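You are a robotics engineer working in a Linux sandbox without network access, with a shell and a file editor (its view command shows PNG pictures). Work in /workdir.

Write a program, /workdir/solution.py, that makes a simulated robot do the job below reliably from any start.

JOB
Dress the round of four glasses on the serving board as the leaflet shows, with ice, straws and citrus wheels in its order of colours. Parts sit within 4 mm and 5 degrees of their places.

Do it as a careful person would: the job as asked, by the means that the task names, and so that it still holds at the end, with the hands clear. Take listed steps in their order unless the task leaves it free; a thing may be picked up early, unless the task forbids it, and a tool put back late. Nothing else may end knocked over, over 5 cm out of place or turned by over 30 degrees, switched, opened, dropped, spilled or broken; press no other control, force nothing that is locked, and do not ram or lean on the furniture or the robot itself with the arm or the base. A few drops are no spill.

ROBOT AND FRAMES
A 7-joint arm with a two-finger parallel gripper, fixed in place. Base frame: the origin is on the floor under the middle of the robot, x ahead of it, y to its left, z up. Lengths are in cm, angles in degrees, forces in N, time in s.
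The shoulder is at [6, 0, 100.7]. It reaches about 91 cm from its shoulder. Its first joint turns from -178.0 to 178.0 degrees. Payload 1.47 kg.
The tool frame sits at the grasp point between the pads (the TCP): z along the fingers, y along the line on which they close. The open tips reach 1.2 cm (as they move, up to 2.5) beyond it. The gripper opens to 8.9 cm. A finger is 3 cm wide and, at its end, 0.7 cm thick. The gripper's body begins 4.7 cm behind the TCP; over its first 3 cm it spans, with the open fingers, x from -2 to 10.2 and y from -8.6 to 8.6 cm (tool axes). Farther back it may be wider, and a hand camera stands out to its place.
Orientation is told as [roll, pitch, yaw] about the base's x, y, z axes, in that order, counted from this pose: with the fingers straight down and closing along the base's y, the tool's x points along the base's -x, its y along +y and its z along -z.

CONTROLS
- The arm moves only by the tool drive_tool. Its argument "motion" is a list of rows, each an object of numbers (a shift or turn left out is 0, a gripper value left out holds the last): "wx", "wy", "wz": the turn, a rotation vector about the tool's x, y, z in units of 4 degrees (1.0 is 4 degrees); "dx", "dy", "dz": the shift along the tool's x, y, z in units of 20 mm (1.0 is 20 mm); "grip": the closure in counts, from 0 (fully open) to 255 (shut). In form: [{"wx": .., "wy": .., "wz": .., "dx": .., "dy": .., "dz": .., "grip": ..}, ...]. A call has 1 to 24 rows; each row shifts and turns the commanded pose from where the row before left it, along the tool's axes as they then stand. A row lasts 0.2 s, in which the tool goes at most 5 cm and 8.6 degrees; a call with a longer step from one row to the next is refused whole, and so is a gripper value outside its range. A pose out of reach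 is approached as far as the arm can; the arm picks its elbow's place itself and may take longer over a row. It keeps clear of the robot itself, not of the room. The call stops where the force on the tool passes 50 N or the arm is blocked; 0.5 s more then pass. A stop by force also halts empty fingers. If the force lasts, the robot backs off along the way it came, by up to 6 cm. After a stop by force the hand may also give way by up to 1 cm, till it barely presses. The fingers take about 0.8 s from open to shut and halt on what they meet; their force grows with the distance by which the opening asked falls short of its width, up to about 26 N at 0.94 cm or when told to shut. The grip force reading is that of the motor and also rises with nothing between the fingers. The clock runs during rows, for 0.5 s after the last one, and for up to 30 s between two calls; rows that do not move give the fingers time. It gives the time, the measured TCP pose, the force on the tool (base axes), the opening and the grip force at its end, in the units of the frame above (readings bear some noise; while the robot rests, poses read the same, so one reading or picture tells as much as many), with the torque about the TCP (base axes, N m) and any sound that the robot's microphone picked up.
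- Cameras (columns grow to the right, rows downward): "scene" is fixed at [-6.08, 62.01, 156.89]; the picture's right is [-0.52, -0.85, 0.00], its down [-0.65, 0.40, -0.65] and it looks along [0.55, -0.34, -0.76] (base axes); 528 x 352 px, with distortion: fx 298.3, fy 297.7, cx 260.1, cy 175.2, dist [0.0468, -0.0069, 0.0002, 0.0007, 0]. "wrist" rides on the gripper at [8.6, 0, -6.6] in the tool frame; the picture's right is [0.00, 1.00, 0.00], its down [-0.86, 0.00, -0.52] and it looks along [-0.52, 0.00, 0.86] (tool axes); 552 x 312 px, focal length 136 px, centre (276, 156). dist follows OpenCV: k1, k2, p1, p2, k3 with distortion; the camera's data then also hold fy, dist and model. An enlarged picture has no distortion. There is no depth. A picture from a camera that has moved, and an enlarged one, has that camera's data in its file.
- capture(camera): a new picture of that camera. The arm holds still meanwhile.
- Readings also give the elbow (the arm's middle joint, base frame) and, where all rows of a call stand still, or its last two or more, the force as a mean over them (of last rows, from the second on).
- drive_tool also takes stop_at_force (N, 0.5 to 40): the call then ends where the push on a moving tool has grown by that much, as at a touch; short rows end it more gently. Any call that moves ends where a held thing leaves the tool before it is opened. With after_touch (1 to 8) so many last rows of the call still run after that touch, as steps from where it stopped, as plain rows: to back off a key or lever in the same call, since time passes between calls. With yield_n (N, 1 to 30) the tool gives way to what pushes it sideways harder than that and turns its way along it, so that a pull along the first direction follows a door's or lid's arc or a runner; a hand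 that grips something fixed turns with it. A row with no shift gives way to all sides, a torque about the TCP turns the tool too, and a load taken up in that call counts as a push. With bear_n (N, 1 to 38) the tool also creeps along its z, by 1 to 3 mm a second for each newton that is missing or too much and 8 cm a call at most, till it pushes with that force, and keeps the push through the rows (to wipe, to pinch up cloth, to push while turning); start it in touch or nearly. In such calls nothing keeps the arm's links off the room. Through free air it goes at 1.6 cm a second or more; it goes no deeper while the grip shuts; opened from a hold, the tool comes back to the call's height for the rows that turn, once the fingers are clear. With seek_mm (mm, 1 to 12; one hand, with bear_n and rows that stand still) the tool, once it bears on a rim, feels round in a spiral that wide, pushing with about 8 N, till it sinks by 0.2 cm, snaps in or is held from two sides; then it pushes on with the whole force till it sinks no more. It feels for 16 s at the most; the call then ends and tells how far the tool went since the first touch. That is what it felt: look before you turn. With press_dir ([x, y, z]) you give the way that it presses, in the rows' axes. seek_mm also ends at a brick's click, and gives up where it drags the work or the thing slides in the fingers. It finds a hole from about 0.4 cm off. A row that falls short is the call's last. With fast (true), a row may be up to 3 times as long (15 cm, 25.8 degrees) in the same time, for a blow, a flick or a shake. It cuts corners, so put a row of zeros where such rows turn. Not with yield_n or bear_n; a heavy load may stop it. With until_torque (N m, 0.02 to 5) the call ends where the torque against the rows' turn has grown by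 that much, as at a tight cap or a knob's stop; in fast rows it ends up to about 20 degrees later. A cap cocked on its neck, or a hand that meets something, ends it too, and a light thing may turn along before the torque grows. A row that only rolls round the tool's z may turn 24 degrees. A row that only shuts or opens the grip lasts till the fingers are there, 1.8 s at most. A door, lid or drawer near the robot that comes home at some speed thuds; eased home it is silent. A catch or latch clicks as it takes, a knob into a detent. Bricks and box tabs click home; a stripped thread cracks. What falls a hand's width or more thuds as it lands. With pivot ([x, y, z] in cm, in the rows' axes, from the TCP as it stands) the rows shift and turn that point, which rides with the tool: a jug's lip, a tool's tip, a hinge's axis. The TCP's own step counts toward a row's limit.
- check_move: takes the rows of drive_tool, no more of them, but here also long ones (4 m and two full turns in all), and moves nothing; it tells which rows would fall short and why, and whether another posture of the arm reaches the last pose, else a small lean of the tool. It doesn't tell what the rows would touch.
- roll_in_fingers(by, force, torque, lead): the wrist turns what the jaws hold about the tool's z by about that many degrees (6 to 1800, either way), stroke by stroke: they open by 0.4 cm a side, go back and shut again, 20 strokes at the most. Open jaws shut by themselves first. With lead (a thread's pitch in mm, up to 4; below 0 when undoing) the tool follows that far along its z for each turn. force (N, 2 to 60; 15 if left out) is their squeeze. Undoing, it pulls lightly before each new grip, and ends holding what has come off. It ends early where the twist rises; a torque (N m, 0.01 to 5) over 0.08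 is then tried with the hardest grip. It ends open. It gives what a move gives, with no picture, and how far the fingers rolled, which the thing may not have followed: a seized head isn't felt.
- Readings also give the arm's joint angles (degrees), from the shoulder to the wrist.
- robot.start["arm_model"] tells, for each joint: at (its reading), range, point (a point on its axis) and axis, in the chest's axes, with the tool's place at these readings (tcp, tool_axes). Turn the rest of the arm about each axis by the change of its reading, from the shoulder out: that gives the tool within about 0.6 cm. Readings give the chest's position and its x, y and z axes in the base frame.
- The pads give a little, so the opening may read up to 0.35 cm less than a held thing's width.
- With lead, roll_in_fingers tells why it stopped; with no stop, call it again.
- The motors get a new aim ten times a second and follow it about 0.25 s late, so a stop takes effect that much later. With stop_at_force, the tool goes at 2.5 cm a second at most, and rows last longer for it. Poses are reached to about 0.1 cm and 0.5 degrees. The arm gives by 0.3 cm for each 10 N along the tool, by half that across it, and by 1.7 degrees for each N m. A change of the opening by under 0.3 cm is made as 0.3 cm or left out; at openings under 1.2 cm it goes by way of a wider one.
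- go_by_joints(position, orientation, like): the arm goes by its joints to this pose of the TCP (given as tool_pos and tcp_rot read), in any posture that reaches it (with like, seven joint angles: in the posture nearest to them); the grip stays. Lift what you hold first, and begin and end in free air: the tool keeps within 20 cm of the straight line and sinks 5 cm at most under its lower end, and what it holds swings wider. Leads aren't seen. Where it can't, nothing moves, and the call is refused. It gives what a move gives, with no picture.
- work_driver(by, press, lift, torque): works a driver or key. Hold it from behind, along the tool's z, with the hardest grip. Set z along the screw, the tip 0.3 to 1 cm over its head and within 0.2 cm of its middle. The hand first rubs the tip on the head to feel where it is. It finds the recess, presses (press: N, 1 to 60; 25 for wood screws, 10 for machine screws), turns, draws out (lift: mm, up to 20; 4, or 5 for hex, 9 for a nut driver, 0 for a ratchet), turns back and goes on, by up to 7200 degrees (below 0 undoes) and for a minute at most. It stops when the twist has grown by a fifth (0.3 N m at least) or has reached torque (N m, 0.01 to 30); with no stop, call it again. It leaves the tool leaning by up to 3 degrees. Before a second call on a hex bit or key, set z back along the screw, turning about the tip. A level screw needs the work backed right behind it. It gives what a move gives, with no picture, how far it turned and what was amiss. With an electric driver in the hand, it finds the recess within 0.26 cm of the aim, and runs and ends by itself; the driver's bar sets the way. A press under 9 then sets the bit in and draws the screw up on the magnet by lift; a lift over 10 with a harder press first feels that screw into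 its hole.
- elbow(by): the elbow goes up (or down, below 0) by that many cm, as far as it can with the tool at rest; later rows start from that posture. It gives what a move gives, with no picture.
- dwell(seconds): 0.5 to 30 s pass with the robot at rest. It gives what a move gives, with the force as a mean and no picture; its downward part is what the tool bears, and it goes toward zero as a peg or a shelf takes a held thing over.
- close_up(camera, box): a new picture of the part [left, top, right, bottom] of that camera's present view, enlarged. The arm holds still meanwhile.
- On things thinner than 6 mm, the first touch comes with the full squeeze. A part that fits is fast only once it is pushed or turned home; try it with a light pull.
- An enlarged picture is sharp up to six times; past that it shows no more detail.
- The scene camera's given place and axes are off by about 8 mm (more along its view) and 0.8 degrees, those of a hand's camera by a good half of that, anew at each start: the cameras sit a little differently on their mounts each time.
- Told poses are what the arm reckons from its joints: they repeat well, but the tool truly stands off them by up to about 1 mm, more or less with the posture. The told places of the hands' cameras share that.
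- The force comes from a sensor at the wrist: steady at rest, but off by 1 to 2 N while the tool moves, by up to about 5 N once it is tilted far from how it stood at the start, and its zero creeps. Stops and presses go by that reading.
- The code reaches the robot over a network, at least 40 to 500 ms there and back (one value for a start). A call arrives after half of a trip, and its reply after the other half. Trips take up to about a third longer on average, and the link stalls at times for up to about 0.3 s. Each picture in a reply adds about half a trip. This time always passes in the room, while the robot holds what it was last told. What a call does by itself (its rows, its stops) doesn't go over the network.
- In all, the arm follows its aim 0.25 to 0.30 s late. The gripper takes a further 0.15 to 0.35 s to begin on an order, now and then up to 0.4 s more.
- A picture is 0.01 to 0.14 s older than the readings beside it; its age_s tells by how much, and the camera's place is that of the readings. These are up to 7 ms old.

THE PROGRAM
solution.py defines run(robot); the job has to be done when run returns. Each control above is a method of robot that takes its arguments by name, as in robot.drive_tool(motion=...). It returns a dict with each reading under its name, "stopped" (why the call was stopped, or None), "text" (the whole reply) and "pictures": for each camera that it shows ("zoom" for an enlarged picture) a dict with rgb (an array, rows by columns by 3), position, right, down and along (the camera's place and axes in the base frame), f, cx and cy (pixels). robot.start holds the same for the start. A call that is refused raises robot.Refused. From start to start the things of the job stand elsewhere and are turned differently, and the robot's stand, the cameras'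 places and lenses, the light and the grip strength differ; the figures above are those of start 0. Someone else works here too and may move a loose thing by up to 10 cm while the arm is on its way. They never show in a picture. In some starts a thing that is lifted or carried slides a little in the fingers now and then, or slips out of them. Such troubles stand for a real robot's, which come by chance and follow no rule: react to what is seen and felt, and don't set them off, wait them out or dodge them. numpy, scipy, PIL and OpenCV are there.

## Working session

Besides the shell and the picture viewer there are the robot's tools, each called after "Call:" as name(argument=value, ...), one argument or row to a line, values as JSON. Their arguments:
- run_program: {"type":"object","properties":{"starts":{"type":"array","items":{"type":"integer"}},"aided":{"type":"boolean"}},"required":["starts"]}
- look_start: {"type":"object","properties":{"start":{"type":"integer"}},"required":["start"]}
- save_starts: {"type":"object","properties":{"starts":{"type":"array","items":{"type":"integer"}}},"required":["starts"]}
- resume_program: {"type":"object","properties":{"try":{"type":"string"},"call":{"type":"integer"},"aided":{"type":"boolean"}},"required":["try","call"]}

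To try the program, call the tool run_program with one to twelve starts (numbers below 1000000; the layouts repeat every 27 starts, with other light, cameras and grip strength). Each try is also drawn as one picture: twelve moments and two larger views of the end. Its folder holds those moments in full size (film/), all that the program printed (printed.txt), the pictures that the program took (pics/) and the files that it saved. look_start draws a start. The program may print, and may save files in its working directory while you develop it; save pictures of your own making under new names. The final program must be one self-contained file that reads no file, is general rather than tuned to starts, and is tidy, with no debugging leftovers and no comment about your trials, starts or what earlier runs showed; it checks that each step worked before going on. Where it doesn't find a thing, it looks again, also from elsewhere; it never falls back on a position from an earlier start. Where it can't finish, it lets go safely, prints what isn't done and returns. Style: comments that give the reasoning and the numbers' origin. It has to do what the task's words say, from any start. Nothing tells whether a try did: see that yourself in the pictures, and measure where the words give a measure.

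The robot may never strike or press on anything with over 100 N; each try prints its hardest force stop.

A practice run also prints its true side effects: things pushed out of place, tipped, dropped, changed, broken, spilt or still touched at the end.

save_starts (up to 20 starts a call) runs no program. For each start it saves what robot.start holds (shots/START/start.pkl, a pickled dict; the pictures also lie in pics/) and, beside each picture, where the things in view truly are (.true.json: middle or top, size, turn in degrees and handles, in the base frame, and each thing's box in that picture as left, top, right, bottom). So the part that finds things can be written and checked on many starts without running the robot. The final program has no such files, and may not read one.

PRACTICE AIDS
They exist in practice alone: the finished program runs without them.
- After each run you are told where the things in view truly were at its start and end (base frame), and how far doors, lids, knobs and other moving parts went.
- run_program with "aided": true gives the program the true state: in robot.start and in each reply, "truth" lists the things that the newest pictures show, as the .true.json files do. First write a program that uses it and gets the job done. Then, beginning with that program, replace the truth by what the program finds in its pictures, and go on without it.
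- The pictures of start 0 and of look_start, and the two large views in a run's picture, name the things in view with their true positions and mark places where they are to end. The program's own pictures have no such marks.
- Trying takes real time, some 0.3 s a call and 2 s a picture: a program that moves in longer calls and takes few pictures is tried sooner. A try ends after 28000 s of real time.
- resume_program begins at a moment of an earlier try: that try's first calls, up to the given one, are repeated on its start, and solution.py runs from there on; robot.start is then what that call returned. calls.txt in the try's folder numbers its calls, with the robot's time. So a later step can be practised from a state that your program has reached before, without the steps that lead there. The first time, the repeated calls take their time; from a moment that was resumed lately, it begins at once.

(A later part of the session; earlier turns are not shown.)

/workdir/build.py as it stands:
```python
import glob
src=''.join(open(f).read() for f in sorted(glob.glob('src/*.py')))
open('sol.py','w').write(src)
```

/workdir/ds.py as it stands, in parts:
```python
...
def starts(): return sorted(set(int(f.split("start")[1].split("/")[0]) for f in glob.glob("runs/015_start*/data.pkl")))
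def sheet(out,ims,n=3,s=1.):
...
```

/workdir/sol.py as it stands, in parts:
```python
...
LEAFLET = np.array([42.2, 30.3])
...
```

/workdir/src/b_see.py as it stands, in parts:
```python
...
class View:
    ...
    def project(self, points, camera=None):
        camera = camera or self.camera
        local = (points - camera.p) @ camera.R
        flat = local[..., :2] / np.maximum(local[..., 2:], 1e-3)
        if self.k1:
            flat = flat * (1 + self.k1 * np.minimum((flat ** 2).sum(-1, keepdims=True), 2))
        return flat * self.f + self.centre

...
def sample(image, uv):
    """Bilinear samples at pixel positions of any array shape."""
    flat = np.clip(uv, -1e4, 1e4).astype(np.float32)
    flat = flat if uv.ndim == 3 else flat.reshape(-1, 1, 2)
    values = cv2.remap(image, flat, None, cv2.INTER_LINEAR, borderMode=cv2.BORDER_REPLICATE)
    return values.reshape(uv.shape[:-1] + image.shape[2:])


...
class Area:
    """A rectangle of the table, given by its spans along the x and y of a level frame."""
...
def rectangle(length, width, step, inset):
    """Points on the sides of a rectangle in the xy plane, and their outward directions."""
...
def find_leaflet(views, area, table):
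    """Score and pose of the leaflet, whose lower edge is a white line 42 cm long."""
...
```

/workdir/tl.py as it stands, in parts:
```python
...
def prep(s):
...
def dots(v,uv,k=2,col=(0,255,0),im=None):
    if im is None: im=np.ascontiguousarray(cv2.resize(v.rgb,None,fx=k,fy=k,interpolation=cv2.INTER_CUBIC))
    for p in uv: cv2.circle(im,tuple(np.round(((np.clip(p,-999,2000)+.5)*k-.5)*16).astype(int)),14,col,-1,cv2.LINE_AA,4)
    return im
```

```bash
cd /workdir; cat src/b_see.py
```

```text
# ---------------------------------------------------------------------------------------------
# Pictures and the fitting of outlines to them
# ---------------------------------------------------------------------------------------------
class View:
    """A picture with its camera; `told` is the camera pose that the robot reported."""

    def __init__(self, picture, mount=np.zeros(6)):
        self.rgb = np.asarray(picture["rgb"], np.float32)
        axes = np.stack([picture[k] for k in ("right", "down", "along")], 1)
        self.told = Pose(picture["position"], Rotation.from_matrix(axes).as_matrix())
        self.camera = self.told.nudged(mount)
        self.f = float(picture["f"])
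        # The told centre counts from the picture's edge, array indices from a pixel's middle.
        self.centre = np.array([picture["cx"], picture["cy"]], float) - 0.5
        self.k1 = float(picture["dist"][0]) if "dist" in picture else 0.0
        self.colours = np.log(cv2.GaussianBlur(self.rgb, (0, 0), 0.6) + 20)
        self.maps = {}
        self.fingers = None

    def project(self, points, camera=None):
        camera = camera or self.camera
        local = (points - camera.p) @ camera.R
        flat = local[..., :2] / np.maximum(local[..., 2:], 1e-3)
        if self.k1:
            flat = flat * (1 + self.k1 * np.minimum((flat ** 2).sum(-1, keepdims=True), 2))
        return flat * self.f + self.centre

    def inside(self, uv, margin=2):
        h, w = self.rgb.shape[:2]
        return ((uv[..., 0] > margin) & (uv[..., 0] < w - 1 - margin)
                & (uv[..., 1] > margin) & (uv[..., 1] < h - 1 - margin))

    def clear(self, uv):
        """Whether these pixels show the room rather than the fingers."""
        free = np.ones(uv.shape[:-1], bool)
        if self.fingers is not None:
            free = sample(self.fingers, uv) < 0.5
        return free

    def ray(self, uv):
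        flat = (np.asarray(uv, float) - self.centre) / self.f
        return unit(np.concatenate([flat, np.ones_like(flat[..., :1])], -1) @ self.camera.R.T)

    def pixels_per_cm(self, point):
        return self.f / max((point - self.camera.p) @ self.camera.axis, 1.0)

    def map(self, name):
        """A channel of the picture; logarithms make contrasts independent of the exposure."""
        if name not in self.maps:
            r, g, b = cv2.split(self.colours)
            self.maps[name] = {"light": (r + g + b) / 3, "red": r - g, "blue": b,
                               "pale": b - r, "icy": b - r / 2}[name]
        return self.maps[name]


def sample(image, uv):
    """Bilinear samples at pixel positions of any array shape."""
    flat = np.clip(uv, -1e4, 1e4).astype(np.float32)
    flat = flat if uv.ndim == 3 else flat.reshape(-1, 1, 2)
    values = cv2.remap(image, flat, None, cv2.INTER_LINEAR, borderMode=cv2.BORDER_REPLICATE)
    return values.reshape(uv.shape[:-1] + image.shape[2:])


def plan_grid(frame, xs, ys, z):
    """Points of a level grid in a frame, at height z; rows run along y."""
    x, y = np.meshgrid(xs, ys)
    points = frame(np.stack([x, y, np.zeros_like(x)], -1))
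    points[..., 2] = z
    return points


class Area:
    """A rectangle of the table, given by its spans along the x and y of a level frame."""

    def __init__(self, frame, x_span, y_span):
        self.frame, self.x_span, self.y_span = frame, x_span, y_span

    def grid(self, cell, z):
        return plan_grid(self.frame, np.arange(*self.x_span, cell), np.arange(*self.y_span, cell), z)


def around(point, radius):
    return Area(upright(point), (-radius, radius), (-radius, radius))


def peaks(score, count, spacing):
    """Row, column and value of the highest peaks that lie at least `spacing` cells apart."""
    score = score.astype(np.float32)
    found = []
    for _ in range(count):
        row, col = np.unravel_index(np.argmax(score), score.shape)
        found.append((row, col, float(score[row, col])))
        cv2.circle(score, (int(col), int(row)), int(spacing), -1e9, -1)
    return found


def circle(radius, count=48):
    """Points of a circle in the xy plane, and their outward directions."""
    out = heading(np.arange(count) * 360.0 / count)
    return out * radius, out


def rectangle(length, width, step, inset):
    """Points on the sides of a rectangle in the xy plane, and their outward directions."""
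    points, outs = [], []
    for k in range(4):
        out, along = heading(90.0 * k), heading(90.0 * k + 90)
        depth, span = (length, width) if k % 2 == 0 else (width, length)
        offsets = np.linspace(-1, 1, int(span / step) + 1) * (span / 2 - inset)
        points.append(out * depth / 2 + offsets[:, None] * along)
        outs.append(np.tile(out, (len(offsets), 1)))
    return np.vstack(points), np.vstack(outs)


def edge_field(views, grid, channel):
    """Mean direction in which a channel rises, for edges that lie at the grid's height.

    Only the direction counts, so that a faint outline of the right shape beats a glaring edge.
    """
    rise, count = np.zeros((2,) + grid.shape[:2], np.float32), 0
    for view in views:
        uv = view.project(grid)
        seen = view.inside(uv) & view.clear(uv)
        slopes = np.gradient(cv2.GaussianBlur(sample(view.map(channel), uv), (0, 0), 1.0))
        rise += slopes[::-1] / (np.hypot(*slopes) + 0.015) * seen
        count = count + seen
    return rise / (np.maximum(count, 1) + 0.3).astype(np.float32)


def match_outline(field, cell, points, rises, yaws):
    """For each cell, how well the field rises as given at the outline's points; and at what yaw."""
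    half = int(np.linalg.norm(points, axis=1).max() / cell) + 2
    scores = []
    for yaw in yaws:
        axes = turn(UP * yaw)
        cols, rows = (np.round(points @ axes.T / cell).astype(int) + half).T[:2]
        scores.append(0)
        for k in range(2):
            kernel = np.zeros((2 * half + 1,) * 2, np.float32)
            np.add.at(kernel, (rows, cols), (rises @ axes.T)[:, k] / len(points))
            scores[-1] += cv2.filter2D(field[k], -1, kernel, borderType=cv2.BORDER_CONSTANT)
    return np.max(scores, 0), yaws[np.argmax(scores, 0)]


def across(view, points, tangents, outs, camera=None):
    """Pixels of outline points and the picture's unit normals there, pointing outwards."""
    uv = view.project(points, camera)
    along = unit(view.project(points + 0.01 * tangents, camera) - uv)
    normal = along[..., ::-1] * [1, -1]
    outward = view.project(points + 0.01 * outs, camera) - uv
    return uv, normal * np.where((normal * outward).sum(-1, keepdims=True) < 0, -1, 1)


PROFILE_STEP = 0.5  # pixels between the samples of a profile across an outline
POINT_WEIGHT = 0.5  # neighbouring points err alike, so each counts as good to 1.4 pixels only


def blur_along(profiles, sigma):
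    sigma /= PROFILE_STEP
    return cv2.GaussianBlur(profiles, (2 * int(3 * sigma) + 1, 1), sigma)


def slope(profiles, sigma=0.7):
    """Change of a profile from 1 pixel inside to 1 pixel outside."""
    smooth = blur_along(profiles, sigma)
    return np.roll(smooth, -2, 1) - np.roll(smooth, 2, 1)


def ridge(profiles, width):
    """How much a line of this width (pixels) outshines both of its sides."""
    smooth = blur_along(profiles, max(0.5, width / 4))
    k = int(round((0.6 * width + 1.0) / PROFILE_STEP))
    over_left, over_right = smooth - np.roll(smooth, k, 1), smooth - np.roll(smooth, -k, 1)
    return 0.75 * np.minimum(over_left, over_right) + 0.25 * np.maximum(over_left, over_right)


def band(profiles, width):
    """A profile's mean over a band of this width (pixels), less that of 2 pixels on either side."""
    half = width / PROFILE_STEP / 2
    x = np.abs(np.arange(-int(half) - 5, int(half) + 6))
    inner = np.clip(half + 0.5 - x, 0, 1)
    outer = np.clip(half + 4.5 - x, 0, 1) - inner
    return cv2.filter2D(profiles, -1, np.float32([inner / inner.sum() - outer / outer.sum()]))


def unlike(colours, colour, brightness=0.3):
    """Distance between logarithmic colours, in which brightness counts for less than hue."""
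    gap = colours - colour
    mean = gap.mean(-1, keepdims=True)
    return np.sqrt(((gap - mean) ** 2).sum(-1) + brightness * mean[..., 0] ** 2).astype(np.float32)


def strongest(view, uv, normal, reach, respond, floor):
    """How far along each normal, within `reach` pixels, the response peaks; and a weight for it."""
    pad = 18
    offsets = np.arange(-np.ceil(reach) - pad, np.ceil(reach) + pad + 0.1, PROFILE_STEP)
    response = respond(view, uv[:, None] + offsets[None, :, None] * normal[:, None])
    # Saturating the response keeps one glaring edge from beating the nearer, right one.
    liked = np.tanh(response / (4 * floor)) * (1 - 0.4 * (offsets / reach) ** 2)
    is_peak = (response >= np.roll(response, 1, 1)) & (response >= np.roll(response, -1, 1))
    liked[~is_peak | (np.abs(offsets) > reach)] = -1
    best = np.clip(liked.argmax(1), 1, len(offsets) - 2)
    rows = np.arange(len(uv))
    left, mid, right = (response[rows, best + k] for k in (-1, 0, 1))
    bend = np.minimum(left - 2 * mid + right, -1e-9)
    shift = offsets[best] + PROFILE_STEP * np.clip(0.5 * (left - right) / bend, -1, 1)
    weight = np.clip(mid / floor - 0.5, 0, 1) * (liked[rows, best] > 0)
    return shift, weight


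def fit_outline(views, outline, spread, reaches, respond, floor, slack=0.001):
    """Fit the parameters x of a model, starting from zero, to its edges in several pictures.

    outline(x, view) gives pixels and normals of the model's edge points, and a mask of those to be
    used.  `spread` is how large each parameter may plausibly be, `reaches` the search range in
    pixels for each round.  Each picture may slide by about `slack` pixels, which keeps the arm's
    own error out of a part's tilt.  Returns x and, for each view, the share of the points in the
    picture that lie on an edge (nan where hardly any are in it).
    """
    size = len(spread)
    spread = np.r_[spread, [slack] * 2 * len(views)]
    x = np.zeros(len(spread))
    for reach in reaches:
        misses, weights, slopes, used = [], [], [], []
        for i, view in enumerate(views):
            slide = slice(size + 2 * i, size + 2 * i + 2)
            uv, normal, use = outline(x[:size], view)
            change = np.zeros((len(uv), len(x)))
            for k, step in enumerate(np.eye(size) * 1e-3):
                change[:, k] = ((outline(x[:size] + step, view)[0] - uv) * normal).sum(1) / 1e-3
            change[:, slide] = normal
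            uv = uv + x[slide]
            use = use & view.inside(uv) & view.clear(uv)
            miss, weight = strongest(view, uv, normal, reach, respond, floor)
            misses.append(miss)
            weights.append(weight * use)
            slopes.append(change)
            used.append(use)
        # Least squares in which points far from the consensus lose their say (Cauchy weights).
        change, miss, step = np.vstack(slopes), np.concatenate(misses), np.zeros(len(x))
        for tolerance in np.geomspace(reach, max(0.5, reach / 5), 8):
            weight = np.concatenate(weights) / (1 + ((miss - change @ step) / tolerance) ** 2)
            weighted = change.T * weight * POINT_WEIGHT
            step = np.linalg.solve(weighted @ change + np.diag(spread ** -2.0),
                                   weighted @ miss - x / spread ** 2)
        x += step
    support = [np.sum((np.abs(miss - change @ step) < 1.2) * weight) / use.sum()
               if use.sum() >= 8 else np.nan
               for miss, change, weight, use in zip(misses, slopes, weights, used)]
    return x[:size], np.array(support)


def narrowing(first, last):
    """Search ranges that shrink to 0.6 of their size from round to round."""
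    return list(np.geomspace(first, last, int(np.log(last / first) / np.log(0.6)) + 2))


def slack(views):
    return 1.0 if len(views) > 1 else 0.001


def overall(support):
    """Support over all views that show a thing; a single view counts for less than several."""
    return float(np.nansum(support) / (np.sum(support >= 0) + 0.3))


def showing(views, point):
    return [view for view in views if view.inside(view.project(point))]


def mean_support(support):
    return 0.0 if np.isnan(support).all() else float(np.nanmean(support))


# ---------------------------------------------------------------------------------------------
# The board, and the camera's calibration on it
# ---------------------------------------------------------------------------------------------
def spot_board(views, area, z):
    """Score and rough pose of the board's top: four dark discs in a row."""
    cell = 0.35
    grid = area.grid(cell, z)
    points, outs, is_side = board_edges()
    score, yaw = match_outline(edge_field(views, grid, "light"), cell, points[~is_side],
                               outs[~is_side], np.arange(0, 180, 3.0))
    row, col, value = peaks(score, 1, 1)[0]
    return value, upright(grid[row, col], area.frame.yaw + yaw[row, col])


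def recess_x(index):
    return PITCH * (index - 1.5)


def board_edges():
    ring, ring_out = circle(RECESS_R, 32)
    sides, sides_out = rectangle(BOARD[0], BOARD[1], 0.6, 0.6)
    # The brass plate, 6 cm long, spoils the middle of a long side.
    clear = (np.abs(sides[:, 0]) > 3.5)
    points = np.vstack([ring + [recess_x(i), 0, 0] for i in range(4)] + [sides[clear]])
    outs = np.vstack([ring_out] * 4 + [sides_out[clear]])
    return points, outs, np.arange(len(points)) >= 4 * len(ring)


def fit_board(views, board, mount=None, reaches=(12, 7, 4, 2, 2)):
    """Pose of the board's top; with `mount` given, also the camera's mounting error.

    The recesses are darker than the top, and the top is darker than the table.  Of the outer edges
    only those count that hide their side face, as the side's lower edge would mislead.
    """
    points, outs, is_side = board_edges()

    def pose_of(x):
        return upright(board.p + x[:3], board.yaw + x[3])

    def outline(x, view):
        pose = pose_of(x)
        camera = view.camera if mount is None else view.told.nudged(mount + x[4:])
        world, out = pose(points), outs @ pose.R.T
        facing = ((camera.p - world) * out).sum(1)
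        uv, normal = across(view, world, np.cross(UP, out), out, camera)
        return uv, normal, ~is_side | (facing < 1.0)

    def respond(view, uv):
        return slope(sample(view.map("light"), uv))

    # The mounting is told to be off by about 5 mm and half a degree.
    spread = [9, 9, 0.002, 30] if mount is None else [9, 9, 3, 30] + [1.0] * 6
    x, support = fit_outline(views, outline, spread, reaches, respond, 0.04)
    return pose_of(x), None if mount is None else mount + x[4:], support


def plate_contrast(views, board):
    """How much yellower than the rest of that side the middle of the board's -y side is."""
    x, z = np.meshgrid(np.arange(-8, 8.1, 0.25), np.arange(-1.7, -0.3, 0.2))
    points = board(np.stack([x, np.full_like(x, -BOARD[1] / 2 - 0.05), z], -1))
    contrasts = [0.0]
    for view in views:
        uv = view.project(points)
        if unit(view.camera.p - board([0, -BOARD[1] / 2, 0])) @ board.R[:, 1] < -0.05 \
                and view.inside(uv).all():
            rgb = sample(view.rgb, uv)
            yellow = (rgb[..., 1] - rgb[..., 2]).mean(0) / view.rgb.mean()
            parts = [np.median(yellow[np.abs(x[0] - at) < 1.1]) for at in (-1.2, 1.2, -5, 5)]
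            contrasts.append(min(parts[:2]) - max(parts[2:]))
    return float(max(contrasts))


# ---------------------------------------------------------------------------------------------
# The leaflet: its pose is that of the middle of its lower edge, with y up the page
# ---------------------------------------------------------------------------------------------
def find_leaflet(views, area, table):
    """Score and pose of the leaflet, whose lower edge is a white line 42 cm long."""
    cell = 0.4
    grid = area.grid(cell, table + LEAFLET_FOOT)
    along = np.arange(-26, 26.1, cell)
    rises = np.where(np.abs(along) < LEAFLET[0] / 2, 1.0, -1.0)[:, None] * [0, 1, 0]
    score, yaw = match_outline(edge_field(views, grid, "icy"), cell, along[:, None] * [1, 0, 0],
                               rises, np.arange(-45, 45, 1.5))
    row, col, _ = peaks(score, 1, 1)[0]
    foot = upright(grid[row, col], area.frame.yaw + yaw[row, col])
    points, outs = rectangle(LEAFLET[0], LEAFLET[1], 1.0, 1.0)
    points += [0, LEAFLET[1] / 2, 0]

    def page(x):
        return foot.nudged([x[0], x[1], 0, 0, 0, x[2]]).nudged([0, 0, 0, LEAFLET_SLOPE, 0, 0])

    def outline(x, view):
        pose = page(x)
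        out = outs @ pose.R.T
        # Higher up, the page stands against the equally white window sill.
        use = (points[:, 1] < 18) & ((view.camera.p - pose.p) @ pose.axis > 3)
        return across(view, pose(points), np.cross(pose.axis, out), out) + (use,)

    def respond(view, uv):
        return -slope(sample(view.map("icy"), uv))

    x, support = fit_outline(views, outline, [3, 2, 3], narrowing(20, 2), respond, 0.04, 1.0)
    return overall(support), page(x)


def read_leaflet(view, page):
    """The straws' and wheels' colours from left to right, from the picture of the finished round.

    That picture shows the first glass's straw at (-7.1, 6.6) on the page and its wheel at
    (-6.1, 9.1); the other glasses follow in steps of (3.13, -0.38).  None if it isn't legible.
    """
    def patch(x, y, width, height):
        xs, ys = np.meshgrid(np.arange(-width, width, 0.04), np.arange(-height, height, 0.08))
        return sample(view.colours, view.project(page(np.stack([x + xs, y + ys, 0 * xs], -1))))

    paper = np.median(patch(-2, 1.5, 5, 0.3), (0, 1))

    def printed(colours):
        """The name of the hue, if there is one; the paper gives the white balance."""
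        colours = (colours - paper).reshape(-1, 3)
        chroma = -np.diff(colours, axis=1)
        strongest_tenth = chroma[np.argsort(-np.linalg.norm(chroma, axis=1))[:len(chroma) // 10]]
        mean = strongest_tenth.mean(0)
        if np.linalg.norm(mean) > 0.15:
            return min(PRINTED_HUES, key=lambda name: abs(wrap(PRINTED_HUES[name] - bearing(mean))))
        return None

    straws = [printed(patch(-7.1 + 3.13 * i, 6.8 - 0.38 * i, 0.6, 0.8)) for i in range(4)]
    wheels = [printed(patch(-5.9 + 3.13 * i, 9.1 - 0.38 * i, 0.35, 0.5)) for i in range(4)]
    legible = set(straws) == set(HUES) and set(wheels) == {"green", "yellow", "orange", None}
    return (straws, wheels) if legible else None
```

```bash
cd /workdir; cat src/c_glass.py src/d_ice.py src/e_garnish.py
```

```text
# ---------------------------------------------------------------------------------------------
# Glasses: a pose is that of the rim's middle, with z along the glass
# ---------------------------------------------------------------------------------------------
def shifted(image, offset):
    """The image as seen from `offset` cells (x, y) farther on."""
    matrix = np.float32([[1, 0, -offset[0]], [0, 1, -offset[1]]])
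    return cv2.warpAffine(image, matrix, image.shape[::-1], borderMode=cv2.BORDER_REPLICATE)


def spot_glasses(views, area, table):
    """Scores and rough poses of glasses.  A rim is a thin ring, bright in the blue channel."""
    cell = 0.2
    grid = area.grid(cell, table + GLASS_H + MAT / 2)
    total, count = np.zeros((2,) + grid.shape[:2], np.float32)
    for view in views:
        uv = view.project(grid)
        blue, seen = sample(view.map("blue"), uv), view.inside(uv).astype(np.float32)
        rings, shares = np.zeros((2,) + blue.shape, np.float32)
        for out in heading(np.arange(0, 180, 15.0))[:, :2]:
            line = blue - np.maximum(shifted(blue, 2 * out), shifted(blue, -2 * out))
            line = np.tanh(np.maximum(line, 0) / 0.06) * seen
            # A cell of slack either way allows for a glass that leans or stands on the mat.
            line = np.max([line, 0.8 * shifted(line, out), 0.8 * shifted(line, -out)], 0)
            for side in (-1, 1):
                rings += shifted(line, side * out * RIM_R / cell) / 24
                shares += shifted(seen, side * out * RIM_R / cell) / 24
        # Clutter raises the score all round; a true ring makes a narrow peak.
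        rings = cv2.dilate(rings - cv2.blur(rings, (11, 11)), np.ones((5, 5)))
        total += rings
        count += shares
    score = cv2.GaussianBlur(total / (np.maximum(count, 1) + 0.5), (0, 0), 1.5)
    return [(value, upright(grid[row, col])) for row, col, value in peaks(score, 8, 5 / cell)]


def fit_glass(views, pose, spread, reach):
    """Fit the rim's circle.  `spread` has three shifts and two turns, along the pose's axes."""
    points, outs = circle(RIM_R, 60)

    def outline(x, view):
        placed = pose.nudged(np.r_[x, 0])
        out = outs @ placed.R.T
        return across(view, placed(points), np.cross(placed.axis, out), out) + (True,)

    def width(view):
        return 0.19 * view.pixels_per_cm(pose.p)

    def bright_line(view, uv):
        return ridge(sample(view.map("blue"), uv), width(view))

    def grey_line(view, uv):
        # Once found, the rim is told by its own grey, for against the leaflet it is the darker.
        grey = np.median(sample(view.colours, view.project(pose(points))), 0)
        return band(-0.3 * np.tanh(unlike(sample(view.colours, uv), grey) / 0.15), width(view))

    for respond, reaches in (bright_line, narrowing(reach, 4)), (grey_line, (4, 2, 2)):
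        x, support = fit_outline(views, outline, spread, reaches, respond, 0.04, slack(views))
        pose = pose.nudged(np.r_[x, 0])
    return pose, support


# ---------------------------------------------------------------------------------------------
# Ice blocks: a pose is that of the middle of an end face, with z along the block and out of it
# ---------------------------------------------------------------------------------------------
def block_edges(step):
    """Points on the block's 12 edges, with the normals of the two faces that meet there."""
    half = np.array([ICE_W, ICE_W, ICE_H]) / 2
    points, first, second = [], [], []
    for a, b, c in (0, 1, 2), (0, 2, 1), (1, 2, 0):
        for sign_a, sign_b in itertools.product((-1, 1), repeat=2):
            # The corners are rounded, so the points keep 4 mm from them.
            for t in np.linspace(-1, 1, int(2 * half[c] / step) + 1) * (half[c] - 0.4):
                one, two = np.eye(3)[a] * sign_a, np.eye(3)[b] * sign_b
                points.append((one + two) * (half - ICE_ROUNDING) + np.eye(3)[c] * t - UP * half)
                first.append(one)
                second.append(two)
    return np.array(points), np.array(first), np.array(second)


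def block_outline(view, edges, pose, whole):
    """Pixels and normals of the edge points, and which lie on the silhouette or the upper face."""
    points, first, second = pose(edges[0]), edges[1] @ pose.R.T, edges[2] @ pose.R.T
    sight = unit(view.camera.p - points)
    tangent = np.cross(first, second)
    out = unit(np.cross(tangent, sight))
    if whole:
        use = (sight * first).sum(1) * (sight * second).sum(1) < 0
        outward = first + second
    else:
        use = np.maximum(first[:, 2], second[:, 2]) > 0.75
        outward = np.where(first[:, 2:] > second[:, 2:], second, first)
    out *= np.sign((out * outward).sum(1, keepdims=True))
    # The brightness falls off 0.4 mm inside the true edge, where the rounding turns away.
    return across(view, points + (ICE_ROUNDING - 0.04) * out, tangent, out) + (use,)


def resting_block(middle, yaw, lying):
    """The pose of a block that stands or lies with its middle at this point."""
    axes = turn(UP * yaw) @ turn([0, 90 * lying, 0])
    return Pose(middle + axes[:, 2] * ICE_H / 2, axes)


def spot_ice(views, area, table):
    """Scores and poses of blocks, best first.  Against wood and mat, ice is bright and bluish."""
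    cell, found = 0.25, []
    for lying in False, True:
        height, length = (ICE_W, ICE_H) if lying else (ICE_H, ICE_W)
        grid = area.grid(cell, table + MAT / 3 + height)
        points, outs = rectangle(length, ICE_W, cell, 0.3)
        score, yaws = match_outline(edge_field(views, grid, "icy"), cell, points, -outs,
                                    np.arange(0, 180 if lying else 90, 7.5))
        for row, col, value in peaks(score, 10, 3 / cell):
            middle = grid[row, col] - UP * height / 2
            seeing = showing(views, middle)
            if value < 0.15 or not seeing:
                continue
            yaw = area.frame.yaw + yaws[row, col]
            spread = [0.2, 1, 1, 15, 0.1, 0.1] if lying else [1, 1, 0.2, 0.1, 0.1, 15]
            pose, face = fit_ice(seeing, resting_block(middle, yaw, lying), spread, 4)
            support = (face + fit_ice(seeing, pose, [0.05] * 6, 2, whole=True)[1]) / 2
            found.append((overall(support), pose))
    return sorted(found, key=lambda entry: -entry[0])


def fit_ice(views, pose, spread, reach, whole=False):
    """Fit the block's edges.  `spread` has three shifts and three turns about its middle."""
    edges = block_edges(0.35)
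    end = Pose(UP * ICE_H / 2)
    middle = pose @ end.inverse()

    def outline(x, view):
        return block_outline(view, edges, middle.nudged(x) @ end, whole)

    def respond(view, uv):
        return -slope(sample(view.map("icy"), uv))

    x, support = fit_outline(views, outline, spread, narrowing(reach, 2), respond, 0.025, slack(views))
    return middle.nudged(x) @ end, support


# ---------------------------------------------------------------------------------------------
# Straws (pose: the upper end, z along the straw) and wheels (pose: the middle, y along the axle)
# ---------------------------------------------------------------------------------------------
def tint(colours, colour):
    """How strongly logarithmic colours show this hue; the wood scores about 0.35 as orange."""
    cos, sin, _ = heading(HUES[colour])
    red, yellow = colours[..., 0] - colours[..., 1], colours[..., 1] - colours[..., 2]
    along, aside = cos * red + sin * yellow, np.abs(cos * yellow - sin * red)
    shade = np.maximum(along - 2 * np.maximum(aside - 0.15 * along, 0), 0)
    if cos > 0:
        # Shaded wood has the warm hues too, but its red stays under about 100 of 255.
        shade *= np.clip((colours[..., 0] - 4.7) / 0.4, 0, 1)
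    return shade.astype(np.float32)


def tinted_edge(colour):
    """Response to an edge that has this hue on its inner side, and no more of it outside."""
    def respond(view, uv):
        shade = blur_along(tint(sample(view.colours, uv), colour), 1.0)
        inner, outer = np.roll(shade, 4, 1), np.roll(shade, -4, 1)
        fitting = np.clip(inner / 0.3, 0, 1) * np.clip((inner - outer + 0.1) / 0.25, 0, 1)
        # The step is taken from plain values, as logarithms would draw it to its darker side.
        step = np.linalg.norm([slope(plane) for plane in cv2.split(sample(view.rgb, uv))], axis=0)
        return fitting * step / 250
    return respond


def cylinder_outline(view, end, axis, radius, length, along):
    """Silhouette of a cylinder that runs from `end` against `axis`.

    Returns the points' pixels and normals, and a mask.  The two sides are sampled at the distances
    `along` from the end; the points of both end circles follow.
    """
    sight = view.camera.p - end
    level = sight - (sight @ axis) * axis
    toward, sine = unit(level), min(radius / max(np.linalg.norm(level), 1e-6), 1.0)
    aside = np.cross(axis, toward)
    grazing = [sine * toward + k * np.sqrt(1 - sine ** 2) * aside for k in (-1, 1)]
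    points = [end - along[:, None] * axis + radius * out for out in grazing]
    outs = [np.tile(out, (len(along), 1)) for out in grazing]
    tangents = [np.tile(axis, (2 * len(along), 1))]
    use = [np.full(2 * len(along), sine < 0.5)]
    ring = circle(1.0, 16 if radius < 1 else 48)[0] @ [toward, aside, axis]
    for middle, face in (end, axis), (end - length * axis, -axis):
        rim = middle + radius * ring
        face_seen = (view.camera.p - middle) @ face > 0
        use.append((ring @ toward > sine) != face_seen)
        points.append(rim)
        outs.append(ring + face)
        tangents.append(np.cross(axis, ring))
    uv, normal = across(view, np.vstack(points), np.vstack(tangents), np.vstack(outs))
    return uv, normal, np.concatenate(use), np.vstack(points)


def spot_tinted(views, area, colour, heights, blur):
    """The likeliest places of a part of this hue that shows at all these heights."""
    cell, total, count = 0.25, 0, 0
    for view in views:
        tints = {name: tint(view.colours, name) for name in HUES}
        # The table fills much of any picture, so what is no stronger than that isn't a part.
        shade = tints[colour] - np.percentile(tints[colour], 75) - 0.08
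        shade = np.clip(shade / 0.25, 0, 1) * (tints[colour] >= np.max(list(tints.values()), 0))
        for z in heights:
            grid = area.grid(cell, z)
            uv = view.project(grid)
            seen = view.inside(uv) & view.clear(uv)
            total, count = total + seen * sample(shade.astype(np.float32), uv), count + seen
    score = (total / (count + 0.5 * len(heights))).astype(np.float32)
    score = cv2.GaussianBlur(score, (0, 0), blur / cell) - cv2.GaussianBlur(score, (0, 0), 2 / cell)
    return [grid[row, col] for row, col, value in peaks(score, 4, 2.5 / cell) if value > 0.03]


def spot_straw(views, area, colour, top):
    """Score and pose of a straw that stands with its end at the height `top`."""
    found = [(0.0, None)]
    for place in spot_tinted(views, area, colour, top - np.linspace(1, 11, 6), 0.25):
        pose = upright(at_height(place, top))
        seeing = showing(views, pose.p - 6 * UP)
        if seeing:
            pose, support = fit_straw(seeing, pose, colour, [1, 1, 0.3, 2, 2], 5)
            found.append((overall(support), pose))
    return max(found, key=lambda entry: entry[0])


def fit_straw(views, pose, colour, spread, reach, shown=(0.0, 11.0)):
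    """Fit the stretch `shown` of a straw, counted from its upper end; `spread` as for a glass."""
    along = np.linspace(shown[0] + 0.3, shown[1] - 0.3, 20)
    ends = np.r_[np.ones(40, bool), np.full(16, shown[0] == 0), np.full(16, shown[1] == STRAW_H)]

    def outline(x, view):
        placed = pose.nudged(np.r_[x, 0])
        uv, normal, use, _ = cylinder_outline(view, placed.p, placed.axis, STRAW_R, STRAW_H, along)
        return uv, normal, use & ends

    x, support = fit_outline(views, outline, spread, narrowing(reach, 2), tinted_edge(colour), 0.04,
                             slack(views))
    return pose.nudged(np.r_[x, 0]), support


def fit_wheel(views, pose, colour, spread, reach):
    """Fit a wheel's upper part, clear of its slit.  `spread`: three shifts, lean and yaw."""
    def moved(x):
        return pose.nudged(np.r_[x[:4], 0, x[4]])

    def outline(x, view):
        placed = moved(x)
        axle = placed.R[:, 1]
        uv, normal, use, points = cylinder_outline(
            view, placed.p + axle * WHEEL_T / 2, axle, WHEEL_R, WHEEL_T, np.linspace(0.2, 0.5, 4))
        return uv, normal, use & ((points - placed.p) @ placed.axis > -1.2)

    x, support = fit_outline(views, outline, spread, narrowing(reach, 2), tinted_edge(colour), 0.04,
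                             slack(views))
    return moved(x), support


def spot_wheel(views, area, colour, z):
    """Score and pose of a wheel that hangs with its middle at the height z."""
    found = [(0.0, None)]
    for place in spot_tinted(views, area, colour, z + np.array([0.5, 1.3, 2.1]), 0.8):
        seeing = showing(views, place)
        for yaw in np.arange(0, 180, 30.0) if seeing else ():
            pose = upright(at_height(place, z), yaw)
            pose, support = fit_wheel(seeing, pose, colour, [1, 1, 0.1, 1, 20], 6)
            found.append((overall(support), pose))
    return max(found, key=lambda entry: entry[0])
```

```bash
cd /workdir; cat lib0.py collect.py ds.py tl.py t15.py
```

```text
import numpy as np, pickle, cv2
from scipy.spatial.transform import Rotation as Rot
R0=np.diag([-1.,1.,-1.])
def rpy2R(r): return Rot.from_euler('xyz',r,degrees=True).as_matrix()@R0
def R2rpy(R): return Rot.from_matrix(R@R0.T).as_euler('xyz',degrees=True)
def pose(r): return np.array(r['tool_pos'],float),rpy2R(r['tcp_rot'])
def rows_to(p,R,p1,R1,step=4.0,turn=7.0,grip=None):
    rv=Rot.from_matrix(R.T@R1).as_rotvec()
    n=int(max(1,np.ceil(np.linalg.norm(p1-p)/step),np.ceil(np.degrees(np.linalg.norm(rv))/turn)))
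    out=[];Rc=R.copy();d=(p1-p)/n;w=np.degrees(rv)/n/4
    for i in range(n):
        s=Rc.T@d/2
        row=dict(dx=s[0],dy=s[1],dz=s[2],wx=w[0],wy=w[1],wz=w[2])
        if grip is not None: row['grip']=grip
        out.append({k:float(v) for k,v in row.items()}); Rc=Rc@Rot.from_rotvec(rv/n).as_matrix()
    return out
class A:
    def __init__(s,robot): s.r=robot; s.last=robot.start
    def go(s,p1,R1,step=4.0,turn=7.0,**k):
        p,R=pose(s.last)
        rows=rows_to(p,R,np.array(p1,float),R1,step,turn)
        for i in range(0,len(rows),24):
            s.last=s.r.drive_tool(motion=rows[i:i+24],**k)
            if s.last['stopped']:
                if 'as much as was asked' not in s.last['stopped']: print('STOP',s.last['stopped'])
                break
        return s.last
    def grip(s,g):
        s.last=s.r.drive_tool(motion=[dict(grip=g)]); return s.last
def toolR(az,lean):
    a,l=np.radians(az),np.radians(lean)
    z=np.array([np.sin(l)*np.cos(a),np.sin(l)*np.sin(a),-np.cos(l)]); x=np.array([np.cos(l)*np.cos(a),np.cos(l)*np.sin(a),np.sin(l)])
    return np.stack([x,np.cross(z,x),z],1)
def proj(p,X):
    d=np.asarray(X,float)-p['position']; z=d@p['along']; return np.stack([d@p['right']/z*p['f']+p['cx'],d@p['down']/z*p['f']+p['cy']],-1)
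def zoom(robot,cam,pic,X,k):
    u,v=proj(pic,X); h,w=pic['rgb'].shape[:2]
    l=int(np.clip(u-w/k/2,0,w-w/k)); t=int(np.clip(v-h/k/2,0,h-h/k))
    return robot.close_up(camera=cam,box=[l,t,int(l+w/k),int(t+h/k)])
def azim(p): return np.degrees(np.arctan2(p[1],p[0]-6))
def U(az): return np.array([np.cos(np.radians(az)),np.sin(np.radians(az)),0])
def wrap(a,m=360): return (a+m/2)%m-m/2
def tip(w): return 1.2+1.3*np.sqrt(max(0,1-(w/8.9)**2.0))**1.6
def cnt(w): return int(np.clip(round(255*(1-w/8.88)),0,255))
Z=np.array([0,0,1.])
class Ex(A):
    def init(s):
        s.T=s.r.start['truth']
        b=[t for t in s.T if 'board' in t['name']][0]; s.b=np.array(b['centre']); s.by=b['yaw']
        if U(s.by+90)@(s.b-[6,0,0])<0: s.by+=180
    def cup(s,i): 
        c=s.b+U(s.by)*8.5*(i-1.5); return np.array([c[0],c[1],0])
    def truth(s): 
        s.T=s.r.capture(camera='scene')['truth']; return s.T
    def near(s,name,p):
        T=s.truth(); return min([t for t in T if name in t['name']],key=lambda t:np.linalg.norm(np.array(t['centre'])[:2]-p[:2]))
    def rel(s,t,i):
        d=np.array(t['centre'])-s.cup(i); return '%s x %.2f y %.2f z %.2f yaw %.0f tilt %s %s'%(t['name'],d@U(s.by),d@U(s.by+90),d[2],wrap(t['yaw']-s.by,180),t['tilt'],t['foot_top_z'])
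    def over(s,p,R,z):
        q,Q=pose(s.last)
        if q[2]<z-.2: s.go([q[0],q[1],z],Q)
        s.go([p[0],p[1],z],R)
    def home(s):
        p,R=pose(s.last); s.go([p[0],p[1],112],R); az=azim(s.b)
        s.last=s.r.go_by_joints(position=(U(az)*40+[6,0,108]).tolist(),orientation=R2rpy(toolR(az,0)).tolist(),like=[az,0,0,90,0,90,0])
    def look(s,X,k=3):
        w=s.r.capture(camera='wrist')['pictures']['wrist']; zoom(s.r,'wrist',w,X,k)
    def sz(s,X,k=5): zoom(s.r,'scene',s.r.start['pictures']['scene'],X,k)
    def p(s,m): r=s.last; print(m,r['clock'],r['tool_pos'],r['contact_force'],r['ft_torque'],r['grip_width'],r['grasp_force'],r['stopped'])
def glasses(a):
    G=[t for t in a.T if 'glass' in t['name']]; G.sort(key=lambda t:t['tilt'])
    for i,t in enumerate(G):
        c=np.array(t['centre']); top=c+[0,0,6.75]; R=toolR(azim(c),25)
        g=top-Z*1.5
        a.over(g,R,104); a.go(g,R); a.grip(255)
        a.go(g+Z*17,R)
        R=toolR(a.by+90,25); q=a.cup(i)
        a.over(q,R,104); a.go(q+Z*89.5,R); t=a.near('glass',q)
        q=q-(np.array(t['centre'])-q)*[1,1,0]; a.go(q+Z*89,R)
        a.go(q+Z*86,R,step=.3,stop_at_force=5)
        a.grip(cnt(7.2)); a.go(q+Z*104,R); a.grip(0); print(a.rel(a.near('glass',q),i))
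def ices(a,I,lean=0,dep=1.0,op=4.2):
    for i,t in enumerate(I):
        c=np.array(t['centre']); top=c+[0,0,4.4]; az=azim(c)+wrap(t['yaw']-azim(c),90); R=toolR(az,lean)
        g=top-Z*dep+Z*tip(2.8)
        a.over(g,R,104); a.grip(cnt(5)); a.go(g,R); a.grip(255)
        a.go(g+Z*18,R); R=toolR(a.by+90,lean); q=a.cup(i)-U(a.by+90)*.1
        a.over(q,R,104); a.go(q+Z*100,R); t=a.near('ice',q)
        q=q-(np.array(t['centre'])-q)*[1,1,0]; a.go(q+Z*100,R)
        a.go(q+Z*91.5,R); a.r.dwell(seconds=.5); print(' pre',a.rel(a.near('ice',q),i))
        a.grip(cnt(op)); a.go(q+Z*100,R); print('END',a.rel(a.nearw('ice',q),i))
def nearw(s,name,p):
    T=s.truth()+s.r.capture(camera='wrist')['truth']
    return min([t for t in T if name in t['name']],key=lambda t:np.linalg.norm(np.array(t['centre'])[:2]-p[:2]))
Ex.nearw=nearw
import numpy as np, pickle, cv2
from scipy.spatial.transform import Rotation as Rot
R0=np.diag([-1.,1.,-1.])
def rpy2R(r): return Rot.from_euler('xyz',r,degrees=True).as_matrix()@R0
def R2rpy(R): return Rot.from_matrix(R@R0.T).as_euler('xyz',degrees=True)
def pose(r): return np.array(r['tool_pos'],float),rpy2R(r['tcp_rot'])
def rows_to(p,R,p1,R1,step=4.0,turn=7.0,grip=None):
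    rv=Rot.from_matrix(R.T@R1).as_rotvec()
    n=int(max(1,np.ceil(np.linalg.norm(p1-p)/step),np.ceil(np.degrees(np.linalg.norm(rv))/turn)))
    out=[];Rc=R.copy();d=(p1-p)/n;w=np.degrees(rv)/n/4
    for i in range(n):
        s=Rc.T@d/2
        row=dict(dx=s[0],dy=s[1],dz=s[2],wx=w[0],wy=w[1],wz=w[2])
        if grip is not None: row['grip']=grip
        out.append({k:float(v) for k,v in row.items()}); Rc=Rc@Rot.from_rotvec(rv/n).as_matrix()
    return out
class A:
    def __init__(s,robot): s.r=robot; s.last=robot.start
    def go(s,p1,R1,step=4.0,turn=7.0,**k):
        p,R=pose(s.last)
        rows=rows_to(p,R,np.array(p1,float),R1,step,turn)
        for i in range(0,len(rows),24):
            s.last=s.r.drive_tool(motion=rows[i:i+24],**k)
            if s.last['stopped']:
                if 'as much as was asked' not in s.last['stopped']: print('STOP',s.last['stopped'])
                break
        return s.last
    def grip(s,g):
        s.last=s.r.drive_tool(motion=[dict(grip=g)]); return s.last
def toolR(az,lean):
    a,l=np.radians(az),np.radians(lean)
    z=np.array([np.sin(l)*np.cos(a),np.sin(l)*np.sin(a),-np.cos(l)]); x=np.array([np.cos(l)*np.cos(a),np.cos(l)*np.sin(a),np.sin(l)])
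    return np.stack([x,np.cross(z,x),z],1)
def proj(p,X):
    d=np.asarray(X,float)-p['position']; z=d@p['along']; return np.stack([d@p['right']/z*p['f']+p['cx'],d@p['down']/z*p['f']+p['cy']],-1)
def zoom(robot,cam,pic,X,k):
    u,v=proj(pic,X); h,w=pic['rgb'].shape[:2]
    l=int(np.clip(u-w/k/2,0,w-w/k)); t=int(np.clip(v-h/k/2,0,h-h/k))
    return robot.close_up(camera=cam,box=[l,t,int(l+w/k),int(t+h/k)])
def azim(p): return np.degrees(np.arctan2(p[1],p[0]-6))
def U(az): return np.array([np.cos(np.radians(az)),np.sin(np.radians(az)),0])
def wrap(a,m=360): return (a+m/2)%m-m/2
def tip(w): return 1.2+1.3*np.sqrt(max(0,1-(w/8.9)**2.0))**1.6
def cnt(w): return int(np.clip(round(255*(1-w/8.88)),0,255))
Z=np.array([0,0,1.])
class Ex(A):
    def init(s):
        s.T=s.r.start['truth']
        b=[t for t in s.T if 'board' in t['name']][0]; s.b=np.array(b['centre']); s.by=b['yaw']
        if U(s.by+90)@(s.b-[6,0,0])<0: s.by+=180
    def cup(s,i): 
        c=s.b+U(s.by)*8.5*(i-1.5); return np.array([c[0],c[1],0])
    def truth(s): 
        s.T=s.r.capture(camera='scene')['truth']; return s.T
    def near(s,name,p):
        T=s.truth(); return min([t for t in T if name in t['name']],key=lambda t:np.linalg.norm(np.array(t['centre'])[:2]-p[:2]))
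    def rel(s,t,i):
        d=np.array(t['centre'])-s.cup(i); return '%s x %.2f y %.2f z %.2f yaw %.0f tilt %s %s'%(t['name'],d@U(s.by),d@U(s.by+90),d[2],wrap(t['yaw']-s.by,180),t['tilt'],t['foot_top_z'])
    def over(s,p,R,z):
        q,Q=pose(s.last)
        if q[2]<z-.2: s.go([q[0],q[1],z],Q)
        s.go([p[0],p[1],z],R)
    def home(s):
        p,R=pose(s.last); s.go([p[0],p[1],112],R); az=azim(s.b)
        s.last=s.r.go_by_joints(position=(U(az)*40+[6,0,108]).tolist(),orientation=R2rpy(toolR(az,0)).tolist(),like=[az,0,0,90,0,90,0])
    def look(s,X,k=3):
        w=s.r.capture(camera='wrist')['pictures']['wrist']; zoom(s.r,'wrist',w,X,k)
    def sz(s,X,k=5): zoom(s.r,'scene',s.r.start['pictures']['scene'],X,k)
    def p(s,m): r=s.last; print(m,r['clock'],r['tool_pos'],r['contact_force'],r['ft_torque'],r['grip_width'],r['grasp_force'],r['stopped'])
def glasses(a):
    G=[t for t in a.T if 'glass' in t['name']]; G.sort(key=lambda t:t['tilt'])
    for i,t in enumerate(G):
        c=np.array(t['centre']); top=c+[0,0,6.75]; R=toolR(azim(c),25)
        g=top-Z*1.5
        a.over(g,R,104); a.go(g,R); a.grip(255)
        a.go(g+Z*17,R)
        R=toolR(a.by+90,25); q=a.cup(i)
        a.over(q,R,104); a.go(q+Z*89.5,R); t=a.near('glass',q)
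        q=q-(np.array(t['centre'])-q)*[1,1,0]; a.go(q+Z*89,R)
        a.go(q+Z*86,R,step=.3,stop_at_force=5)
        a.grip(cnt(7.2)); a.go(q+Z*104,R); a.grip(0); print(a.rel(a.near('glass',q),i))
def ices(a,I,lean=0,dep=1.0,op=4.2):
    for i,t in enumerate(I):
        c=np.array(t['centre']); top=c+[0,0,4.4]; az=azim(c)+wrap(t['yaw']-azim(c),90); R=toolR(az,lean)
        g=top-Z*dep+Z*tip(2.8)
        a.over(g,R,104); a.grip(cnt(5)); a.go(g,R); a.grip(255)
        a.go(g+Z*18,R); R=toolR(a.by+90,lean); q=a.cup(i)-U(a.by+90)*.1
        a.over(q,R,104); a.go(q+Z*100,R); t=a.near('ice',q)
        q=q-(np.array(t['centre'])-q)*[1,1,0]; a.go(q+Z*100,R)
        a.go(q+Z*91.5,R); a.r.dwell(seconds=.5); print(' pre',a.rel(a.near('ice',q),i))
        a.grip(cnt(op)); a.go(q+Z*100,R); print('END',a.rel(a.nearw('ice',q),i))
def nearw(s,name,p):
    T=s.truth()+s.r.capture(camera='wrist')['truth']
    return min([t for t in T if name in t['name']],key=lambda t:np.linalg.norm(np.array(t['centre'])[:2]-p[:2]))
Ex.nearw=nearw
CAM=np.array([8.6,0,-6.6]); CAX=np.array([[0,1,0],[-.8555,0,-.5179],[-.5179,0,.8555]])
def run(robot):
    a=Ex(robot); a.init(); a.home(); out=[]
    ex,ey=U(a.by),U(a.by+90); B=a.b*[1,1,0]
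    W=lambda x,y,z:B+ex*x+ey*y+Z*z
    def view(tag,cam,az,lean,X,k):
        R=toolR(az,lean); a.go(cam-R@CAM,R); p,R=pose(a.last)
        d=CAX@(R.T@(X-p)-CAM); u=276+135.7*d[0]/d[2]; v=156+135.7*d[1]/d[2]
        l=int(np.clip(u-276/k,0,552-552/k)); t=int(np.clip(v-156/k,0,182-312/k))
        r=robot.close_up(camera='wrist',box=[l,t,int(l+552/k),int(t+312/k)])
        z=dict(r['pictures']['zoom']); z['rgb']=cv2.imencode('.png',z['rgb'])[1]
        out.append(dict(tag=tag,pic=z,truth=r['truth'],X=X,box=(l,t,k),pose=(p,R),want=cam-toolR(az,lean)@CAM,q=a.last['joint angles']))
    y=a.by+90; c=W(0,0,76.2)
    view('cal',W(0,0,110),y,15,c,2.4)
    view('cal',W(-12,-4,112),y-75,25,c,2)
    view('cal',W(0,10,110),y,5,c,2.4)
    view('cal',W(12,-4,112),y+75,25,c,2)
    view('cal',W(22,-8,108),y+60,48,c,2)
    view('cal',W(0,-18,110),y,35,c,2.4)
    view('cal',W(-22,-8,108),y-60,48,c,2)
    view('leaf',W(-5,0,114),y,50,W(-5,30,87),2)
    for x,yy,Y in ((-32,4,9),(-32,-16,-12),(-8,-10,-4),(12,-10,-4),(32,-10,-4)):
        view('survey',W(x,yy,121),y,20,W(x,Y,80),2)
    for t in a.T:
        if 'glass' in t['name'] or 'ice b' in t['name']:
            c=np.array(t['centre']); top=np.array([c[0],c[1],t['foot_top_z'][1]]); az=azim(c); r=np.hypot(c[0]-6,c[1])
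            back=max(0,r-74); lean=24+np.clip(r-64,0,20)
            for s,b in ((-7,2),(7,2),(0,10)) if 'glass' in t['name'] else ((-6,2),(6,5)):
                cam=top+U(az+90)*s-U(az)*(b+back); cam[2]=107.5
                view(t['name'],cam,az,lean,top,4)
    c=np.array([t for t in a.T if 'lemon' in t['name']][0]['centre']); az=azim(c)
    for s in (-8,8):
        cam=c+U(az+90)*s-U(az)*2; cam[2]=116; view('rack',cam,az,22,c+ex*3+Z*5,2.4)
    pickle.dump(dict(views=out,T=a.T,by=a.by,start={k:v for k,v in robot.start.items() if k!='truth'}),open('data.pkl','wb'))
    print(max(np.linalg.norm(v['want']-v['pose'][0]) for v in out))
import pickle,glob,cv2,numpy as np
def load(s):
    f=sorted(glob.glob(f'runs/01[45]_start{s}/data.pkl'))[-1]; D=pickle.load(open(f,'rb'))
    for v in D['views']: v['pic']['rgb']=cv2.imdecode(v['pic']['rgb'],1)
    return D
def starts(): return sorted(set(int(f.split("start")[1].split("/")[0]) for f in glob.glob("runs/015_start*/data.pkl")))
def sheet(out,ims,n=3,s=1.):
    h=max(i.shape[0] for i in ims); w=max(i.shape[1] for i in ims); o=[]
    for i in ims:
        if i.ndim==2: i=np.dstack([i]*3)
        c=np.zeros((h,w,3),np.uint8); c[:i.shape[0],:i.shape[1]]=np.clip(i,0,255); o.append(c)
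    while len(o)%n: o.append(o[0]*0)
    m=np.vstack([np.hstack(o[i:i+n]) for i in range(0,len(o),n)])
    cv2.imwrite(out,cv2.resize(m,None,fx=s,fy=s,interpolation=cv2.INTER_AREA if s<=1 else cv2.INTER_CUBIC)[:,:,::-1])
from sol import *
from ds import *
import time
def prep(s):
    D=load(s); b=[t for t in D['T'] if 'board' in t['name']][0]
    V=[View(v['pic']) for v in D['views'] if v['tag']=='cal']
    B,m,sup=fit_board(V,upright(np.array(b['centre'])+[0,0,1.1],D['by']),np.zeros(6),(14,10,7,4,2,2))
    for v in D['views']: v['V']=View(v['pic'],m)
    D['B']=B; D['m']=m; D['table']=B.p[2]-2.2
    D['of']=lambda *tags:[v['V'] for v in D['views'] if v['tag'] in tags]
    D['things']=lambda n:[t for t in D['T'] if n in t['name']]
    return D
def dots(v,uv,k=2,col=(0,255,0),im=None):
    if im is None: im=np.ascontiguousarray(cv2.resize(v.rgb,None,fx=k,fy=k,interpolation=cv2.INTER_CUBIC))
    for p in uv: cv2.circle(im,tuple(np.round(((np.clip(p,-999,2000)+.5)*k-.5)*16).astype(int)),14,col,-1,cv2.LINE_AA,4)
    return im
from tl import *
for s in starts():
    D=prep(s); t0=time.time(); B=D['B']; V=D['of']('cal','survey')
    sc,L=find_leaflet(D['of']('leaf','survey'),Area(B,(-40,40),(5,50)),D['table'])
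    print(s,'%.2f %.2f'%(plate_contrast(V,B),plate_contrast(V,B.nudged([0,0,0,0,0,180]))),'%.2f'%sc,np.round(B.inverse()(L.p),1),round(wrap(L.yaw-B.yaw)),read_leaflet(D['of']('leaf')[0],L),'%.1fs'%(time.time()-t0))
```

View /workdir/start0/pics/000_scene.png

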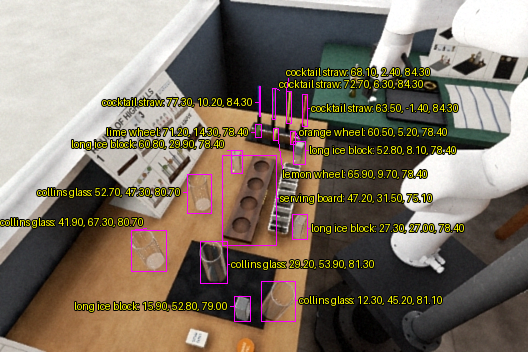

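```bash
cd /workdir; python build.py; cat > t16.py <<'E'
from tl import *
ims=[];ims2=[]
for s in starts():
    D=prep(s); B=D['B']
    sc,L=find_leaflet(D['of']('leaf','survey'),Area(B,(-40,40),(5,50)),D['table'])
    v=D['of']('leaf')[0]
    xs,ys=np.meshgrid(np.arange(-12,8,.05),np.arange(14,0,-.05))
    im=sample(v.rgb,v.project(L(np.stack([xs,ys,0*xs],-1)))).copy()
    for i in range(4):
        for (x,y,w,h) in ((-7.1 + 3.13 * i, 6.8 - 0.38 * i, 0.6, 0.8),(-5.9 + 3.13 * i, 9.1 - 0.38 * i, 0.35, 0.5)):
            cv2.rectangle(im,(int((x-w+12)/.05),int((14-y-h)/.05)),(int((x+w+12)/.05),int((14-y+h)/.05)),(255,0,0),1)
    ims.append(im)
    pts=L(rectangle(*LEAFLET,1.,1.)[0]+[0,LEAFLET[1]/2,0]); ims2.append(dots(v,v.project(pts),1))
sheet('v/a.png',ims,4); sheet('v/b.png',ims2,3)
E
python t16.py
```

```text
(no output)
```

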